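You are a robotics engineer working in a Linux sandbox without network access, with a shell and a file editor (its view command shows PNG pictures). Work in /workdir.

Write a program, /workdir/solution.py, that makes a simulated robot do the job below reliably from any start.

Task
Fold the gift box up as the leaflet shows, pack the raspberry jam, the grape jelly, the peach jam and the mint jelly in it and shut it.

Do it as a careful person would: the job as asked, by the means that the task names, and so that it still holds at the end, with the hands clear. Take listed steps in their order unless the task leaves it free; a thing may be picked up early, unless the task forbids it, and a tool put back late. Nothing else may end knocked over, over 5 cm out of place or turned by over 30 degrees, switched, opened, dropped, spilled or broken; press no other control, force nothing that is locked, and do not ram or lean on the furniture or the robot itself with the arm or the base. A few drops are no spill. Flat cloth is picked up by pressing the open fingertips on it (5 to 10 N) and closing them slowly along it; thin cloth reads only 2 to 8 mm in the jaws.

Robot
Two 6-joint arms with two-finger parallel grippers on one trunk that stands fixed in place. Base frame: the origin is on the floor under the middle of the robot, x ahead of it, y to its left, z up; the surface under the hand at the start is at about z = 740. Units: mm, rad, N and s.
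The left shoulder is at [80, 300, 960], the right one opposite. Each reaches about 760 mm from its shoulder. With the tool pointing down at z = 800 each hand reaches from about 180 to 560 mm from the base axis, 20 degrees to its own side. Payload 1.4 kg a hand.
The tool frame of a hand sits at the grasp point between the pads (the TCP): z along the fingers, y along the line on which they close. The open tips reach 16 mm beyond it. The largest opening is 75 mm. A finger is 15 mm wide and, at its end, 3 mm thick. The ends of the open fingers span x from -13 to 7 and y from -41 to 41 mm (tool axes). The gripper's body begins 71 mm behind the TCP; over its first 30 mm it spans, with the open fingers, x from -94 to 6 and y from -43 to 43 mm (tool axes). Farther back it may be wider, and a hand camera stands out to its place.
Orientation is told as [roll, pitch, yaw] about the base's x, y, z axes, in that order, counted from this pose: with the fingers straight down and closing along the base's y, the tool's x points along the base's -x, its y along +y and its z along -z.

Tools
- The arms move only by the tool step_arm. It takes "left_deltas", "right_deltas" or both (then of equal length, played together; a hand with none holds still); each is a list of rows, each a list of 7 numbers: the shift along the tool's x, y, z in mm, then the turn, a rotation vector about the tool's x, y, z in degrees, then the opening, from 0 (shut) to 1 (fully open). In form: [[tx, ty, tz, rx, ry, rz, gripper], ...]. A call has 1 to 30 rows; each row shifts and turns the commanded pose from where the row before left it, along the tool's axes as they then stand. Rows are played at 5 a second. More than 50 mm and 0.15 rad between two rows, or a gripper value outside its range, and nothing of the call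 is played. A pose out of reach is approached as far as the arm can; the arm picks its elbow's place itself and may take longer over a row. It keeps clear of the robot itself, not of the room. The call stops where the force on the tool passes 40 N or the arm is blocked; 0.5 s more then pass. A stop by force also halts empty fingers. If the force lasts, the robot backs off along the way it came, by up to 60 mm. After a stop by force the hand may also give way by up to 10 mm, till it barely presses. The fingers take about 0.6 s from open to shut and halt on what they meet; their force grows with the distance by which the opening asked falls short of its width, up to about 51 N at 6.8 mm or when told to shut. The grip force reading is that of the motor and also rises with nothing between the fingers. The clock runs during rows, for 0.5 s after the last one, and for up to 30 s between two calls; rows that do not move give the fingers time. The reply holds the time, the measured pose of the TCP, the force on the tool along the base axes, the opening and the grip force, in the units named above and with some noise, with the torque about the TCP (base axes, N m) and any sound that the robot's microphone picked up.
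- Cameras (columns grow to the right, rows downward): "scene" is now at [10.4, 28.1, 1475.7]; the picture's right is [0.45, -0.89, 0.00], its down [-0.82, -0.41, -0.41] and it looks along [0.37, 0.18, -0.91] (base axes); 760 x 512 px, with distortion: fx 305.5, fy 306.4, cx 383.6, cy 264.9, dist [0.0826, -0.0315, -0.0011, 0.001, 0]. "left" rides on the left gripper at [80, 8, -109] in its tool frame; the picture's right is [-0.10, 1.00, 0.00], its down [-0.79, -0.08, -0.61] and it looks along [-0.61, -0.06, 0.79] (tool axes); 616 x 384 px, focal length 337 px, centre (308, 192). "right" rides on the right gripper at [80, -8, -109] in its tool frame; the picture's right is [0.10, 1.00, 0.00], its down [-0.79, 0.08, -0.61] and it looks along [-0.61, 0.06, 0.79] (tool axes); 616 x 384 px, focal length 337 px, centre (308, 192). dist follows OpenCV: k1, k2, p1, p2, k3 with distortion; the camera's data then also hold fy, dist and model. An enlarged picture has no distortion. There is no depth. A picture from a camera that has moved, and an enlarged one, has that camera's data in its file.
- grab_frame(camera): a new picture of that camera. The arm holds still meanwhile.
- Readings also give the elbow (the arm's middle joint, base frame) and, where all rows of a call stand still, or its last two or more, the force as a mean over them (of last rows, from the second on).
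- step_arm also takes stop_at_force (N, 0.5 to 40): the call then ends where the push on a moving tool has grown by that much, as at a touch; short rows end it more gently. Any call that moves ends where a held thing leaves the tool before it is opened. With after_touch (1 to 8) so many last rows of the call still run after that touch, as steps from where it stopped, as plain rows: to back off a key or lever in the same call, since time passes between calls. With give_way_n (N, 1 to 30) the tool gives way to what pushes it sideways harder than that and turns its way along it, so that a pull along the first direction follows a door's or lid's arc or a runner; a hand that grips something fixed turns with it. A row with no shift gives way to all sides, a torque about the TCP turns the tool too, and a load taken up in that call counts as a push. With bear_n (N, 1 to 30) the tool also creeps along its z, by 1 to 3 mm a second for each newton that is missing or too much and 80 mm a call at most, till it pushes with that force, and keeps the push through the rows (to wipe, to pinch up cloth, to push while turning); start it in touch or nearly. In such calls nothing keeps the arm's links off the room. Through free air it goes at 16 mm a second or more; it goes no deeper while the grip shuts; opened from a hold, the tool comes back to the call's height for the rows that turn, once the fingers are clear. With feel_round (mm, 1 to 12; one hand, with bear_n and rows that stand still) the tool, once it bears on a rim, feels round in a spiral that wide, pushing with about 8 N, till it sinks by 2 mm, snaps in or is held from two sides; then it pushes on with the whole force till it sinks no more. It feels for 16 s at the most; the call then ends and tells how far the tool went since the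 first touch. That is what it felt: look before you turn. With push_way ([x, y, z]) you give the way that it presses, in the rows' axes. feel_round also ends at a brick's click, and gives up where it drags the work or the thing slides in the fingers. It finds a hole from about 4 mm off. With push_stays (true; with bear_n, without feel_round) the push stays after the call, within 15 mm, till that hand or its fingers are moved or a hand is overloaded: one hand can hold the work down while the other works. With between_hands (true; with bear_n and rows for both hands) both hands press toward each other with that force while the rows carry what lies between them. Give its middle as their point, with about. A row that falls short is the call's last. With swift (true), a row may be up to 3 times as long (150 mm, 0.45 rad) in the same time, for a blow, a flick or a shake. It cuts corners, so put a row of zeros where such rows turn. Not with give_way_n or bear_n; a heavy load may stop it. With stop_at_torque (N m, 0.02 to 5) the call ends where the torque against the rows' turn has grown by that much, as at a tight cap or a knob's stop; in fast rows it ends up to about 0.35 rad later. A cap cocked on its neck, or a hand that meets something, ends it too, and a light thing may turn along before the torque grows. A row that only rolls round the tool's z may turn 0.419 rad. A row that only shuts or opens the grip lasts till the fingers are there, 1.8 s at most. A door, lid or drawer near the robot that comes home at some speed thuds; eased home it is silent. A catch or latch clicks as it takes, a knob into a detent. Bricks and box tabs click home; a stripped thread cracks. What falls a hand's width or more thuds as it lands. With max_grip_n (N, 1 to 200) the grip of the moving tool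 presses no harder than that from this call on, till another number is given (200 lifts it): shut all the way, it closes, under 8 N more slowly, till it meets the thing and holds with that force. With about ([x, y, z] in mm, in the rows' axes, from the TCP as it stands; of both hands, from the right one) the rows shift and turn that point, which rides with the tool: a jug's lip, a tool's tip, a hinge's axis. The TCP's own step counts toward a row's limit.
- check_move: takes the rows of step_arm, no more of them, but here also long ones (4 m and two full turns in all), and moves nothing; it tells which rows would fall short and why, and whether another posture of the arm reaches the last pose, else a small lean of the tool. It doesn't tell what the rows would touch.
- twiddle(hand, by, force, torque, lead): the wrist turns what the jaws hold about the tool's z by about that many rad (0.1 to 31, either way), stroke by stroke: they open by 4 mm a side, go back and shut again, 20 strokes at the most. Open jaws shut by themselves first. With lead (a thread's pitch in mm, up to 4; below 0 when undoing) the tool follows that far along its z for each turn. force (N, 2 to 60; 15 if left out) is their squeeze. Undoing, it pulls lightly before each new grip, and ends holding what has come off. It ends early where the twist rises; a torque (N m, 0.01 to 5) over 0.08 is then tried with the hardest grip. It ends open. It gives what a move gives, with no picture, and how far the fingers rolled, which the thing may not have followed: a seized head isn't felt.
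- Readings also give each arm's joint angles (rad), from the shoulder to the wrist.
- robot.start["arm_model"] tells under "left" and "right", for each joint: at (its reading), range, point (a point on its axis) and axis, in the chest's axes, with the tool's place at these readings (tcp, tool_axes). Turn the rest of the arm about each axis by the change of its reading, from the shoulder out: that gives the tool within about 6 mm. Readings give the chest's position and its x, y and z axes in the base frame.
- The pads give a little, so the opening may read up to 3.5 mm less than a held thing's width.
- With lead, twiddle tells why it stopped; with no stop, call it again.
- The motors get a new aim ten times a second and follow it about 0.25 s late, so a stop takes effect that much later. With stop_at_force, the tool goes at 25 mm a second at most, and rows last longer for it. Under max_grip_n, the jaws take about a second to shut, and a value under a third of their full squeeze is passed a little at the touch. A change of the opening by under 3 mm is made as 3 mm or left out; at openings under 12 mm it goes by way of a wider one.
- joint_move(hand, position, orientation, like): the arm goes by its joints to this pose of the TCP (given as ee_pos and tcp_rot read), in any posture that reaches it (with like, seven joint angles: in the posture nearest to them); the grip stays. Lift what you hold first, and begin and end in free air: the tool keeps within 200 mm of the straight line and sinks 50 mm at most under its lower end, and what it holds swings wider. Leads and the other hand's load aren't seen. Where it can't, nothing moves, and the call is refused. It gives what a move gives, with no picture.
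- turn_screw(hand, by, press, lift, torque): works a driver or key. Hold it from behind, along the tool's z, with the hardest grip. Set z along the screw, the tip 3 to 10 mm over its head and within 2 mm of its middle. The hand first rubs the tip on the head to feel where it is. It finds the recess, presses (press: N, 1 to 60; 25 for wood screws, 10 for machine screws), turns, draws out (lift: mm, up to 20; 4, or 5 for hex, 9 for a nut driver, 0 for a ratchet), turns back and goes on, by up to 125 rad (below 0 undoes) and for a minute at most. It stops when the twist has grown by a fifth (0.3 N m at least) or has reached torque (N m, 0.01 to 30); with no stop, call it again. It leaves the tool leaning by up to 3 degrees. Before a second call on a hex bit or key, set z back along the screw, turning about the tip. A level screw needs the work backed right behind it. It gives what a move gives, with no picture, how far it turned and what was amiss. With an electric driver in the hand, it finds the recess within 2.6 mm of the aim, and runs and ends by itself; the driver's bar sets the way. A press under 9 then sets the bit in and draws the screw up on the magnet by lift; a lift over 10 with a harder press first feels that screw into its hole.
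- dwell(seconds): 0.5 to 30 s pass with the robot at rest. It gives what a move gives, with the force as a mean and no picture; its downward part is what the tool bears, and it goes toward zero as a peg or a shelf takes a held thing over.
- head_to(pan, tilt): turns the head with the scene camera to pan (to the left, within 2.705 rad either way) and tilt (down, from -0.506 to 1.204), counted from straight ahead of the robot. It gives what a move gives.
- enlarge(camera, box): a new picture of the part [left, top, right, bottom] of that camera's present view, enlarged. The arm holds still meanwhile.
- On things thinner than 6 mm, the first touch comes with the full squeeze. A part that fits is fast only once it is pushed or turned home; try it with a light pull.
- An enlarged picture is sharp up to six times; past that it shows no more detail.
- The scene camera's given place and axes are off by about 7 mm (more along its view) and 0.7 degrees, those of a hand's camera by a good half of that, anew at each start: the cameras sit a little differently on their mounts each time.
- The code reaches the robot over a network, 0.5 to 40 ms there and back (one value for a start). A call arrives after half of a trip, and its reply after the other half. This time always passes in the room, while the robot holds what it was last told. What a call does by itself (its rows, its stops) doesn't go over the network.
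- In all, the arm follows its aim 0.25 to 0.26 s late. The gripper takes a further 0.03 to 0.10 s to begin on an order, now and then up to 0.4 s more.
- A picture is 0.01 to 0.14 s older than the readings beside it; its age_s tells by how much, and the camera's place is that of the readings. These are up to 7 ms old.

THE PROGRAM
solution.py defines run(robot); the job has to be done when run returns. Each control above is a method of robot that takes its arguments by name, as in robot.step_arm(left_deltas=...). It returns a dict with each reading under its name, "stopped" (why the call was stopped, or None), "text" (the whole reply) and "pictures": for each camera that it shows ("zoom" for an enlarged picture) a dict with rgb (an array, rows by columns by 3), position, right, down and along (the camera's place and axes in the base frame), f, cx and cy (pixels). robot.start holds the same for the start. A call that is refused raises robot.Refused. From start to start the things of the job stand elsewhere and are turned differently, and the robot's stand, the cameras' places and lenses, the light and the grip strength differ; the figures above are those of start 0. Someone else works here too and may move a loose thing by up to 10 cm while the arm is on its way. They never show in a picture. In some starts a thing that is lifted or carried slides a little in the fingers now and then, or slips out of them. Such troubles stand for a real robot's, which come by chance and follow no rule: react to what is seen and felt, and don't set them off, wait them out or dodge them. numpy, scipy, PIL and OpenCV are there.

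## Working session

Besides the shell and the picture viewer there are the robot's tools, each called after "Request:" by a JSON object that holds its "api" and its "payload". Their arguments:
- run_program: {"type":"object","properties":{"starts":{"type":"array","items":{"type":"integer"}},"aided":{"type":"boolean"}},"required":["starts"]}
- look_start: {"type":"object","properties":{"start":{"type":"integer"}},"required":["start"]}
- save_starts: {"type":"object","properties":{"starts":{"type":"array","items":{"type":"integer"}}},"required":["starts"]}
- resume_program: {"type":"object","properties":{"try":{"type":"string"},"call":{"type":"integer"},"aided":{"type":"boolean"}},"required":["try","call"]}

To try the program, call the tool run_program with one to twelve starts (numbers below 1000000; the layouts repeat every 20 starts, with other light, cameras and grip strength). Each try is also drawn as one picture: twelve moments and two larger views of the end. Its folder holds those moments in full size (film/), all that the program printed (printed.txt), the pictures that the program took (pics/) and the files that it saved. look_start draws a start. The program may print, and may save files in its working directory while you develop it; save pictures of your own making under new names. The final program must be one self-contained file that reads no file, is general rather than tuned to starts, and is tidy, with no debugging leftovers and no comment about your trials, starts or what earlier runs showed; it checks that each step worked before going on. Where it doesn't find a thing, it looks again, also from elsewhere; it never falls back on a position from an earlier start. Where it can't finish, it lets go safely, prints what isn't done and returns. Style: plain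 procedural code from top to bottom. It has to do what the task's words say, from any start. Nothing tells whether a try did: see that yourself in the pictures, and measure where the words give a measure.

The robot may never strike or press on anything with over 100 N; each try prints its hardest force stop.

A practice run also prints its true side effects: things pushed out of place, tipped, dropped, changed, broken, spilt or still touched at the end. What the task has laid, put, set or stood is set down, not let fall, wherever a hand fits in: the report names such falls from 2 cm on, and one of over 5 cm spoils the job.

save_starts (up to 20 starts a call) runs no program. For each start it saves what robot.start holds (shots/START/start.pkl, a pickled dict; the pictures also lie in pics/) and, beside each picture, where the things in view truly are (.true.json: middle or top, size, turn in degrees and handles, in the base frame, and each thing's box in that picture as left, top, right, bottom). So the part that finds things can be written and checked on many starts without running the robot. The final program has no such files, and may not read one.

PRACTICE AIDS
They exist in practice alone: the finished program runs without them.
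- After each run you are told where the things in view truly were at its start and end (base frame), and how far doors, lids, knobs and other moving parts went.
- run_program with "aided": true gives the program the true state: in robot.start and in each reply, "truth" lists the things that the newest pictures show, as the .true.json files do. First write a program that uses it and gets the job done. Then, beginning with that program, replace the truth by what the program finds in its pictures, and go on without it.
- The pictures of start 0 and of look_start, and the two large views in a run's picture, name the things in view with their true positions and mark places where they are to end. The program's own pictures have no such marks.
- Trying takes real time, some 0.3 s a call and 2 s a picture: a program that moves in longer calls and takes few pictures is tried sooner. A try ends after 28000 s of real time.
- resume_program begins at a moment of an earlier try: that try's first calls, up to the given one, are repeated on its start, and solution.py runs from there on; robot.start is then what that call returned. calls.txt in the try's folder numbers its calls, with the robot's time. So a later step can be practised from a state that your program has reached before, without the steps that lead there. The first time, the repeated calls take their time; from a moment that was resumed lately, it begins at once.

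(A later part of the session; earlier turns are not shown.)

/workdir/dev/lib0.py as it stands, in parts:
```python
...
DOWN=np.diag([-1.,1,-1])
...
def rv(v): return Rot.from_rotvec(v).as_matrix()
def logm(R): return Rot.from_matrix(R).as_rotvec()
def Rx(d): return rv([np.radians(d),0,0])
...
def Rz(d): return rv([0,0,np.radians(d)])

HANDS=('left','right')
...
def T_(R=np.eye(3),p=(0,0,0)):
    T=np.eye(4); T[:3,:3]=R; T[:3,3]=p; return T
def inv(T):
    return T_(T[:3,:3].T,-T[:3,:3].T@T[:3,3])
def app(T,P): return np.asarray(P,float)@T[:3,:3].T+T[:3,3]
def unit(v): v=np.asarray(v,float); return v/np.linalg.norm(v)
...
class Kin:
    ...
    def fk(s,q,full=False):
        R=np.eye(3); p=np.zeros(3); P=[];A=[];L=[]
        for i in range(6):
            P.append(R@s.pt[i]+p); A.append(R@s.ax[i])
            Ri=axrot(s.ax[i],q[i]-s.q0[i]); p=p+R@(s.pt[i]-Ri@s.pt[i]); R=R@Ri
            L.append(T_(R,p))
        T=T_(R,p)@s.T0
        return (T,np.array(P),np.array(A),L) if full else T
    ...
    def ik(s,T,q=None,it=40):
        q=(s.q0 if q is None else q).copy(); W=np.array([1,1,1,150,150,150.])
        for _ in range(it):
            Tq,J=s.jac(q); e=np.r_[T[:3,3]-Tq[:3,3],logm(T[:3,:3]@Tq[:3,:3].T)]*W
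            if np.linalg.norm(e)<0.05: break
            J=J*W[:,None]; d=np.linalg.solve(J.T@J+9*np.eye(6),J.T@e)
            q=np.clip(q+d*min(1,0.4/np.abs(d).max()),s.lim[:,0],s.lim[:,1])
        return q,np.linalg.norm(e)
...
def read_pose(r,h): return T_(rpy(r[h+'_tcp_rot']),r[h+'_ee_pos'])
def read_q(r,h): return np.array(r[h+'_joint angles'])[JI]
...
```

```bash
cd /workdir; cat > dev/calmodel.py <<'EOF'
import sys; exec(open('dev/lib0.py').read())
from scipy.optimize import least_squares
np.set_printoptions(precision=2)
def grav(K,q):
    T,P,A,L=K.fk(q,True)
    m=[((P[1]+P[2])/2,1.3,1),((P[2]+P[3])/2,1.0,2),(P[4],.45,3),(P[5],.4,4),(app(T,[-35,0,-90]),.7,5)]
    return np.array([sum(np.cross(c-P[j],[0,0,-9.81*w])@A[j]/1000 for c,w,k in m if k>=j) for j in range(6)])
for run in sys.argv[1:]:
    st,out=pickle.load(open(f'runs/{run}/calfit.pkl','rb'))
    out=[o for o in out if o[5]>200]
    K={h:Kin(st,h) for h in HANDS}
    b=[t for t in st['truth'] if t['name']=='gift box'][0]; c=np.array(b['centre'])
    G=[grav(K[o[0]],o[1]) for o in out]
    for mode in('off','off+grav','off+grav+base'):
        def res(x,pr=False):
            R=[]
            B=T_(Rz(x[-1]),c+[x[-3],x[-2],0])@T_(p=-c)
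            prev={}
            for (h,q,Tr,Twc,Tt,n,m),g in zip(out,G):
                y=x[:24] if h=='left' else x[24:48]
                dq=np.radians(y[:6]+(y[12:18]*g if 'grav' in mode else 0))
                Tool=K[h].fk(q+dq)@inv(K[h].fk(q))@Tr
                if 'base' in mode: 
                    s=K[h].pt[0]; Tool=T_(rv(np.radians(y[18:21])),s+y[21:24])@T_(p=-s)@Tool
                Tc=Tool@inv(Tr)@Twc@T_(rv(np.radians(y[6:9])),y[9:12]); Tm=B@Tt
                a=app(Tc,[0,-60,280]); bb=app(Tm,[0,-60,280])
                e=np.r_[a-bb,np.degrees(logm(Tc[:3,:3]@Tm[:3,:3].T))*2]; R.append(e)
            R=np.array(R)
            if pr: return R
            pri=np.r_[np.tile(np.r_[[1/5]*6,[1/.4]*3,[1/3]*3,[1/1.]*6,[1/1]*3,[1/3]*3],2),1/.4,1/.4,1/.3]*0.4
            return np.r_[R.ravel(),x*pri]
        x=least_squares(res,np.zeros(51),loss='soft_l1').x; R=res(x,True)
        print(run,mode,'rms',np.sqrt((R**2).mean(0)),'box',x[-3:])
        for y in(x[:24],x[24:48]): print('   off',y[:6],'cam',y[6:12],'g',y[12:18],'base',y[18:])
    print(np.mean(G,0),np.std(G,0))
EOF
python3 dev/calmodel.py 004_start4 004_start2
```

```text
004_start4 off rms [0.89 0.83 0.86 0.33 0.41 0.35] box [ 2.78 10.32  1.8 ]
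   off [-2.48  0.44  0.29  2.29  0.02  1.4 ] cam [-0.36  0.1   0.08 -0.51  4.8   5.57] g [-0.  0.  0. -0.  0. -0.] base [ 0. -0.  0.  0.  0.  0.]
   off [ 1.43 -0.24  0.61 -4.06 -1.11  0.89] cam [  0.1    0.15  -0.     2.58   1.68 -12.74] g [-0.  0. -0.  0.  0. -0.] base [-0.  0.  0. -0.  0. -0.]
004_start4 off+grav rms [0.69 0.87 0.68 0.44 0.4  0.36] box [1.94 6.41 1.19]
   off [-1.92  0.89 -3.09  2.56  0.19  1.35] cam [-0.28  0.03  0.02  0.02  4.37  6.99] g [ 0.   -0.02  0.5   0.55 -0.39  0.24] base [-0. -0.  0.  0. -0. -0.]
   off [ 0.84 -2.48  1.14 -4.11 -1.35  0.95] cam [  0.23   0.05  -0.08   2.6    1.55 -11.42] g [-0.    0.16  0.09  0.2   1.11  0.54] base [ 0. -0. -0.  0. -0. -0.]
004_start4 off+grav+base rms [0.59 0.71 0.56 0.24 0.3  0.35] box [0.04 0.13 0.19]
   off [-0.96  0.69 -1.94  2.62 -0.09  1.27] cam [-0.23 -0.02 -0.05  0.26  5.19  6.16] g [-0.    0.    0.36  0.44  0.26  0.1 ] base [ 0.01 -0.54  0.04  5.44 -2.89 -2.09]
   off [ 0.03  0.59 -0.22 -3.83 -1.36  1.21] cam [ 0.22  0.25  0.1   1.51 -0.94 -8.6 ] g [ 0.    0.02 -0.03  0.47  0.81  0.52] base [ -0.09  -0.65   0.   -13.11  -5.54   3.09]
[ 0.    7.92  5.04  0.27  0.09 -0.01] [0.   1.74 0.23 0.3  0.16 0.02]
004_start2 off rms [0.74 0.77 0.9  0.34 0.44 0.31] box [-2.29 -3.76 -1.5 ]
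   off [ 1.17  0.14  0.28 -1.62  1.41 -0.33] cam [-0.27  0.12  0.29 -4.58 -0.09  5.03] g [ 0. -0. -0.  0. -0.  0.] base [ 0.  0.  0.  0. -0. -0.]
   off [-1.27  0.7  -0.39  2.37  0.42  0.36] cam [-0.36  0.25  0.26 -0.6   0.41 -7.25] g [-0. -0.  0.  0. -0. -0.] base [ 0.  0. -0. -0. -0. -0.]
004_start2 off+grav rms [0.68 0.72 0.81 0.35 0.44 0.31] box [-0.41 -0.95 -1.09]
   off [ 0.78 -0.43 -0.73 -1.75  1.46 -0.31] cam [-0.3   0.1   0.27 -4.29  0.15  4.78] g [ 0.    0.06  0.23  0.21 -0.2   0.47] base [-0. -0.  0. -0. -0.  0.]
   off [-1.04  1.74 -2.24  2.9   0.56  0.16] cam [-0.32  0.35  0.33 -0.88 -0.67 -5.53] g [-0.   -0.06  0.11  0.58 -0.36  0.27] base [-0. -0. -0.  0. -0. -0.]
004_start2 off+grav+base rms [0.64 0.61 0.65 0.21 0.25 0.28] box [-0.07  0.01 -0.54]
   off [ 0.55  0.21 -0.49 -1.41  1.2   0.08] cam [-0.16 -0.07  0.08 -3.01  0.31  5.2 ] g [-0.    0.06  0.09  0.4   0.46  0.36] base [ 0.09 -1.01 -0.02 -2.05 -0.2  -2.51]
   off [-0.26 -0.05 -0.82  2.44  0.37  0.4 ] cam [-0.34  0.33  0.34 -0.8   0.56 -7.84] g [-0.    0.03  0.16  0.45  0.31  0.17] base [-0.1  -0.13 -0.01  9.78 -0.41 -1.9 ]
[ 0.    8.28  5.09  0.31  0.08 -0.01] [0.   1.69 0.2  0.26 0.21 0.02]
```

```bash
cd /workdir; cat >> dev/lib0.py <<'EOF'
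def camT(p):
    U,_,V=np.linalg.svd(np.array([p['right'],p['down'],p['along']]).T); return T_(U@V,p['position'])
def project(p,P,Twc=None):
    Q=app(inv(camT(p) if Twc is None else Twc),np.atleast_2d(P)); x=Q[:,0]/Q[:,2]; y=Q[:,1]/Q[:,2]
    if 'dist' in p:
        k1,k2,p1,p2,k3=p['dist']; r=x*x+y*y; g=1+r*(k1+r*(k2+r*k3))
        x,y=x*g+2*p1*x*y+p2*(r+2*x*x),y*g+p1*(r+2*y*y)+2*p2*x*y
    return np.c_[p['cx']+p['f']*x,p['cy']+p.get('fy',p['f'])*y]
EOF
cat > dev/x_hand.py <<'EOF'
def run(robot):
    r=robot.start; K={h:Kin(r,h) for h in HANDS}
    cmd={h:read_pose(r,h) for h in HANDS}
    def rows(h,T,g,n):
        T0=cmd[h]; out=[]; w=logm(T0[:3,:3].T@T[:3,:3])/n
        for i in range(n):
            Ri=T0[:3,:3]@rv(w*i)
            out.append(list(Ri.T@(T[:3,3]-T0[:3,3])/n)+list(np.degrees(w))+[g])
        cmd[h]=T
        return [[float(x) for x in o] for o in out]
    def go(h,T,g=1):
        n=int(max(5,np.linalg.norm(T[:3,3]-cmd[h][:3,3])/35+1,np.linalg.norm(logm(T[:3,:3]@cmd[h][:3,:3].T))/0.13+1))
        return robot.step_arm(**{h+'_deltas':rows(h,T,g,n)})
    data=[]
    for g in(1,0):
        m=go('right',T_(DOWN,[400,-200,900]),g); data.append((m,robot.grab_frame(camera='right')))
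    data.append((m,robot.enlarge(camera='right',box=[230,110,390,210])))
    robot.head_to(pan=-0.3,tilt=0.8); sc=robot.grab_frame(camera='scene')['pictures']['scene']
    p=np.array([560,-170,980.]); d=unit(p-sc['position']); z=unit(np.cross(d,np.cross([0,0,1],d))); 
    R=np.array([-d,np.cross(z,-d),z]).T
    print(np.linalg.det(R))
    for RR in (R@Rz(180)@Rz(180),R@Rz(90),R@Rz(-90)):
        print(K['right'].ik(T_(RR,p)))
    for RR,g in((R@Rz(90),1),(R@Rz(90),0),(R@Rz(180),1),(R@Rz(180),0)):
        m=go('right',T_(RR,p),g); print(read_q(m,'right'),read_pose(m,'right')[:3,3])
        u,v=project(sc,p-z*70)[0]
        data.append((m,robot.enlarge(camera='scene',box=[int(u-110),int(v-75),int(u+110),int(v+75)])))
    pickle.dump((robot.start,data),open('hand.pkl','wb'))
EOF
cat dev/lib0.py dev/x_hand.py > solution.py
```

```text
(no output)
```

Request:
{"api": "run_program", "payload": {"starts": [2]}}

```text
start 2: the program ran to its end; ended at 16 s after 15 calls; force stops 0; side effects: none; picture: runs/005_start2/film.png
truly, at the start (base frame, mm): gift box middle [384.0, -2.0, 741.0], turned -88.0 degrees; raspberry jam middle [479.0, 220.0, 761.0], turned -178.0 degrees; gift box inside top [388.0, -2.0, 743.0], turned -88.0 degrees; grape jelly middle [597.0, 288.0, 761.0], turned 22.0 degrees; peach jam middle [460.0, -335.0, 761.0], turned -1.0 degrees; mint jelly middle [593.0, -352.0, 761.0], turned -43.0 degrees; gift box left outer wall middle [379.0, 154.0, 741.0], turned to -0.0 degrees (shut 90.0, open 0.0); gift box left wall top middle [378.0, 190.0, 741.0], turned to -0.0 degrees (shut 90.0, open 0.0); gift box left front ear middle [308.0, 133.0, 741.0], turned to -0.0 degrees (shut 90.0, open 0.0); gift box left inner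 wall middle [377.0, 224.0, 741.0], turned to -0.0 degrees (shut 90.0, open 0.0); gift box left back ear middle [452.0, 138.0, 741.0], turned to 0.0 degrees (shut 90.0, open 0.0); gift box right front ear middle [316.0, -142.0, 741.0], turned to -0.0 degrees (shut 90.0, open 0.0); gift box left lid wing middle [525.0, 137.0, 741.0], turned to 0.0 degrees (shut 90.0, open 0.0); gift box front wall middle [310.0, -4.0, 741.0], turned to -0.0 degrees (shut 90.0, open 0.0); gift box right outer wall middle [388.0, -158.0, 741.0], turned to -0.0 degrees (shut 90.0, open 0.0); gift box right wall top middle [389.0, -194.0, 741.0], turned to -0.0 degrees (shut 90.0, open 0.0)
truly, at the end (base frame, mm): gift box middle [384.0, -2.0, 741.0], turned -88.0 degrees; raspberry jam middle [479.0, 220.0, 761.0], turned -178.0 degrees; gift box inside top [388.0, -2.0, 743.0], turned -88.0 degrees; grape jelly middle [597.0, 288.0, 761.0], turned 22.0 degrees; gift box left outer wall middle [379.0, 154.0, 741.0], turned to -0.0 degrees (shut 90.0, open 0.0); gift box right lid wing middle [532.0, -133.0, 741.0], turned to 0.0 degrees (shut 90.0, open 0.0); gift box left wall top middle [378.0, 190.0, 741.0], turned to -0.0 degrees (shut 90.0, open 0.0); gift box left front ear middle [308.0, 133.0, 741.0], turned to -0.0 degrees (shut 90.0, open 0.0); gift box right back ear middle [460.0, -138.0, 741.0], turned to 0.0 degrees (shut 90.0, open 0.0); gift box left inner wall middle [377.0, 224.0, 741.0], turned to -0.0 degrees (shut 90.0, open 0.0); gift box left back ear middle [452.0, 138.0, 741.0], turned to 0.0 degrees (shut 90.0, open 0.0); gift box right wall top middle [389.0, -194.0, 741.0], turned to -0.0 degrees (shut 90.0, open 0.0); gift box right outer wall middle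 [388.0, -158.0, 741.0], turned to -0.0 degrees (shut 90.0, open 0.0); gift box right inner wall middle [390.0, -229.0, 741.0], turned to -0.0 degrees (shut 90.0, open 0.0); gift box left lid wing middle [525.0, 137.0, 741.0], turned to 0.0 degrees (shut 90.0, open 0.0); gift box front wall middle [310.0, -4.0, 741.0], turned to -0.0 degrees (shut 90.0, open 0.0)
truly, parts that move: gift box left outer wall turns from 90 (shut) to 0 (open) degrees: -0 at the start, -0 to -0 on the way, -0 at the end; gift box left wall top turns from 90 (shut) to 0 (open) degrees: -0 at the start, -0 to -0 on the way, -0 at the end; gift box left front ear turns from 90 (shut) to 0 (open) degrees: -0 at the start, -0 to -0 on the way, -0 at the end; gift box left inner wall turns from 90 (shut) to 0 (open) degrees: -0 at the start, -0 to -0 on the way, -0 at the end; gift box left back ear turns from 90 (shut) to 0 (open) degrees: 0 at the start, 0 to 0 on the way, 0 at the end; gift box right front ear turns from 90 (shut) to 0 (open) degrees: -0 at the start, -0 to -0 on the way, -0 at the end; gift box left lid wing turns from 90 (shut) to 0 (open) degrees: 0 at the start, 0 to 0 on the way, 0 at the end; gift box front wall turns from 90 (shut) to 0 (open) degrees: -0 at the start, -0 to -0 on the way, -0 at the end
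0.9999999999999999
(array([0.6, 1.8, 0. , 1.5, 3.1, 1.8]), np.float64(455.84447666443185))
(array([ 0.5,  1.3,  2.2, -1.5,  2.1, -2.1]), np.float64(333.80583209561394))
(array([ 0.3,  1.1,  3.1, -1.5,  1.9,  1.2]), np.float64(512.4883794493913))
[ 0.6  0.8  2.  -1.5  2.8 -1.5] [ 510.8 -178.9  958.5]
[ 0.6  0.8  2.  -1.5  2.8 -1.5] [ 511.4 -179.3  956.4]
[ 0.6  0.6  2.2 -1.5  2.8  0.1] [ 512.5 -179.1  956.8]
[ 0.6  0.6  2.2 -1.5  2.8  0.1] [ 512.1 -179.1  956.6]
```

```bash
cd /workdir; cat > dev/mont.py <<'EOF'
import sys,glob
from PIL import Image,ImageDraw
def mont(files,cols=2,w=760,out='/tmp/a.png'):
    ims=[Image.open(f).convert('RGB') for f in files]; h=max(int(i.height*w/i.width) for i in ims)
    W=Image.new('RGB',(w*cols,h*((len(ims)+cols-1)//cols)))
    for i,x in enumerate(ims):
        x=x.resize((w,int(x.height*w/x.width)),Image.LANCZOS); ImageDraw.Draw(x).text((3,3),files[i].split('/')[-1],fill=(255,255,0)); W.paste(x,((i%cols)*w,(i//cols)*h))
    W.save(out)
if __name__=='__main__':
    mont(sys.argv[3:],int(sys.argv[1]),int(sys.argv[2]))
EOF
ls runs/005_start2/pics/*.png; python3 dev/mont.py 2 700 $(ls runs/005_start2/pics/*.png | tail -n +4 | grep -v scene | sed -n '1p;3p;4p;5p;6p;7p')
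```

```text
runs/005_start2/pics/000_left.png
runs/005_start2/pics/000_right.png
runs/005_start2/pics/000_scene.png
runs/005_start2/pics/002_right.png
runs/005_start2/pics/004_right.png
runs/005_start2/pics/005_zoom.png
runs/005_start2/pics/007_scene.png
runs/005_start2/pics/009_zoom.png
runs/005_start2/pics/012_zoom.png
runs/005_start2/pics/014_zoom.png
runs/005_start2/pics/017_zoom.png
```

View /tmp/a.png

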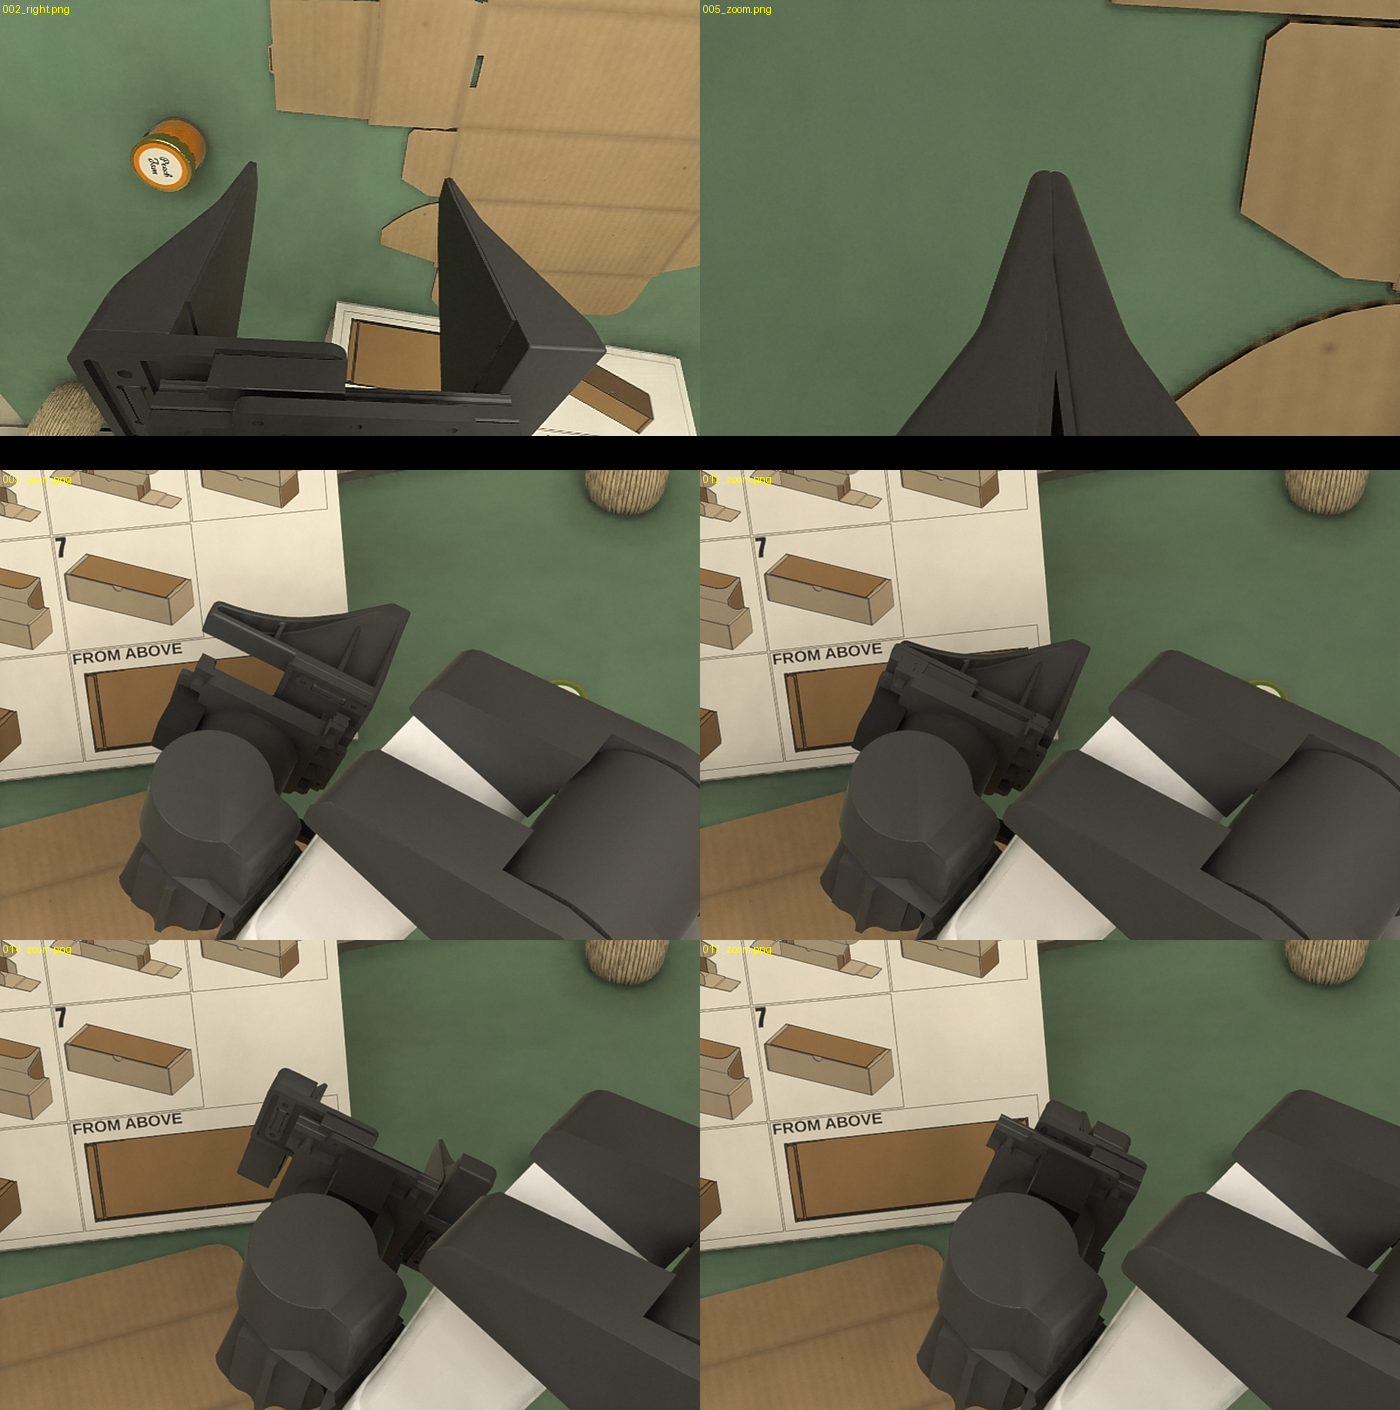

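```bash
cd /workdir; cat > /tmp/h.py <<'EOF'
exec(open('dev/lib0.py').read())
import json
def rect(f,T,plane,val,S=4):
    c=json.load(open(f+'.json')); im=cv2.imread(f+'.png')
    a=np.arange(-110,110,1/S) if plane=='y' else np.arange(-80,80,1/S); z=np.arange(-150,35,1/S)
    A,Z=np.meshgrid(a,z)
    P=np.stack([A,0*A+val,Z] if plane=='y' else [0*A+val,A,Z],-1).reshape(-1,3)
    uv=project(c,app(T,P)).reshape(A.shape+(2,)).astype('f4')
    o=cv2.remap(im,uv[...,0],uv[...,1],cv2.INTER_CUBIC); o=np.clip(o*1.8,0,255).astype('u1'); g=o.copy()
    for x in range(-110,110,10):
        cv2.line(g,(int((x-a[0])*S),0),(int((x-a[0])*S),2000),(0,0,255) if x%50==0 else (0,0,0)); cv2.putText(o,str(x),(int((x-a[0])*S),12),0,.4,(255,255,255))
    for x in range(-150,40,10):
        cv2.line(g,(0,int((x-z[0])*S)),(2000,int((x-z[0])*S)),(0,0,255) if x%50==0 else (0,0,0)); cv2.putText(o,str(x),(2,int((x-z[0])*S)),0,.4,(255,255,255))
    return cv2.addWeighted(o,.75,g,.25,0)
T1=T_(Rx(80)@DOWN,[400,0,950]); T1=T_(rv(np.radians([-1,2,0]))@T1[:3,:3],T1[:3,3]+[0,-9,3])
T2=T_(rv(np.radians([-1,2,0]))@rv(np.radians([-3.5,-18.8,7.2]))@Rx(80)@DOWN@Rz(90),[404.5,-12.6-9,948.6+3])
cv2.imwrite('/tmp/a.png',np.hstack([rect('runs/003_start2/pics/015_zoom',T1,'y',-37.5),rect('runs/003_start2/pics/018_zoom',T2,'x',4)]))
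EOF
python3 /tmp/h.py
```

```text
(no output)
```

View /tmp/a.png

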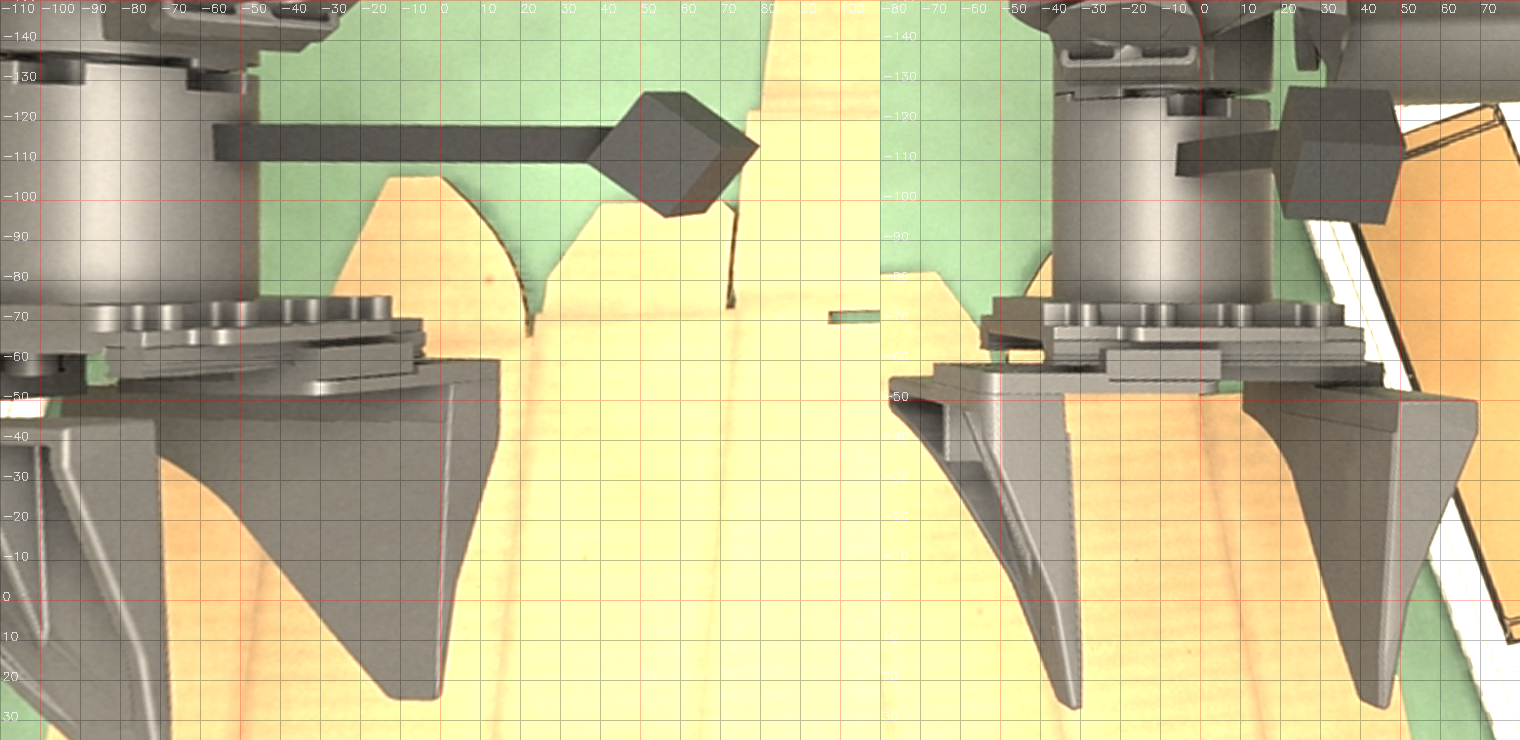

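```bash
cd /workdir; cat > /tmp/tips.py <<'EOF'
exec(open('dev/lib0.py').read())
np.set_printoptions(precision=2)
from scipy.ndimage import map_coordinates
def tips(p,Ttool):
    im=p['rgb'].astype('f4'); out=[]
    for s in(1,-1):
        u,v=project(p,app(Ttool,[5,s*38.7,16]))[0]
        g=im.mean(2); x0,y0=int(u-25),int(v-25); W=im[y0:y0+60,x0:x0+50]
        W=cv2.resize(W,None,fx=4,fy=4,interpolation=cv2.INTER_CUBIC); mx=W.max(2); mn=W.min(2)
        gr=cv2.GaussianBlur(W[...,1],(0,0),1)
        m=(gr<0.5*(np.percentile(gr,8)+np.median(gr[:40]))+8)
        n,l=cv2.connectedComponents(m.astype('u1')); k=np.bincount(l[-1],minlength=2)[1:].argmax()+1
        vv,uu=np.nonzero(l==k); t=vv.min(); out.append([x0+(uu[vv<t+8].mean()+.5)/4,y0+t/4])
    return np.array(out)
for h in HANDS:
    A=[]
    for s in range(20):
        st=pickle.load(open(f'shots/{s}/start.pkl','rb')); p=st['pictures'][h]; T=read_pose(st,h)
        uv=tips(p,T); C=inv(T)@camT(p)
        r=np.c_[(uv[:,0]-p['cx'])/p['f'],(uv[:,1]-p['cy'])/p['f'],[1,1]]@C[:3,:3].T
        P=C[:3,3]+r*((16-C[2,3])/r[:,2])[:,None]; A.append(P[:,:2].ravel())
        if s<4: print(h,p['f'],C[:3,3],np.degrees(logm(C[:3,:3])),P[:,:2].ravel())
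    print(np.median(A,0),np.std(A,0))
EOF
python3 /tmp/tips.py
```

```text
left 337.3 [  79.7     8.07 -108.84] [-28.48 -31.26  91.82] [  9.2   38.94   9.77 -34.58]
left 337.3 [  79.82    7.7  -109.04] [-28.48 -31.31  91.68] [  6.88  43.97   7.1  -35.84]
left 337.3 [  80.3     8.26 -108.94] [-28.54 -31.39  91.76] [  7.76  45.2    7.21 -37.63]
left 337.3 [  79.77    8.16 -109.18] [-28.46 -31.41  91.81] [  8.19  37.39   7.53 -42.54]
[  7.24  41.78   7.16 -37.77] [3.86 3.55 3.79 2.69]
right 337.3 [  80.14   -6.83 -109.46] [-30.61 -27.65  81.08] [  7.06  39.89   6.79 -35.96]
right 337.3 [  78.94   -7.92 -109.38] [-30.51 -27.68  81.02] [  3.66  39.98   3.64 -39.63]
right 337.3 [  80.6    -7.09 -109.4 ] [-30.66 -27.73  81.09] [  7.01  38.23   6.91 -36.4 ]
right 337.3 [  78.85   -7.62 -109.78] [-30.59 -27.68  81.2 ] [  6.83  38.47   6.88 -38.92]
[  5.99  39.44   6.08 -38.93] [2.73 3.21 2.64 2.72]
```

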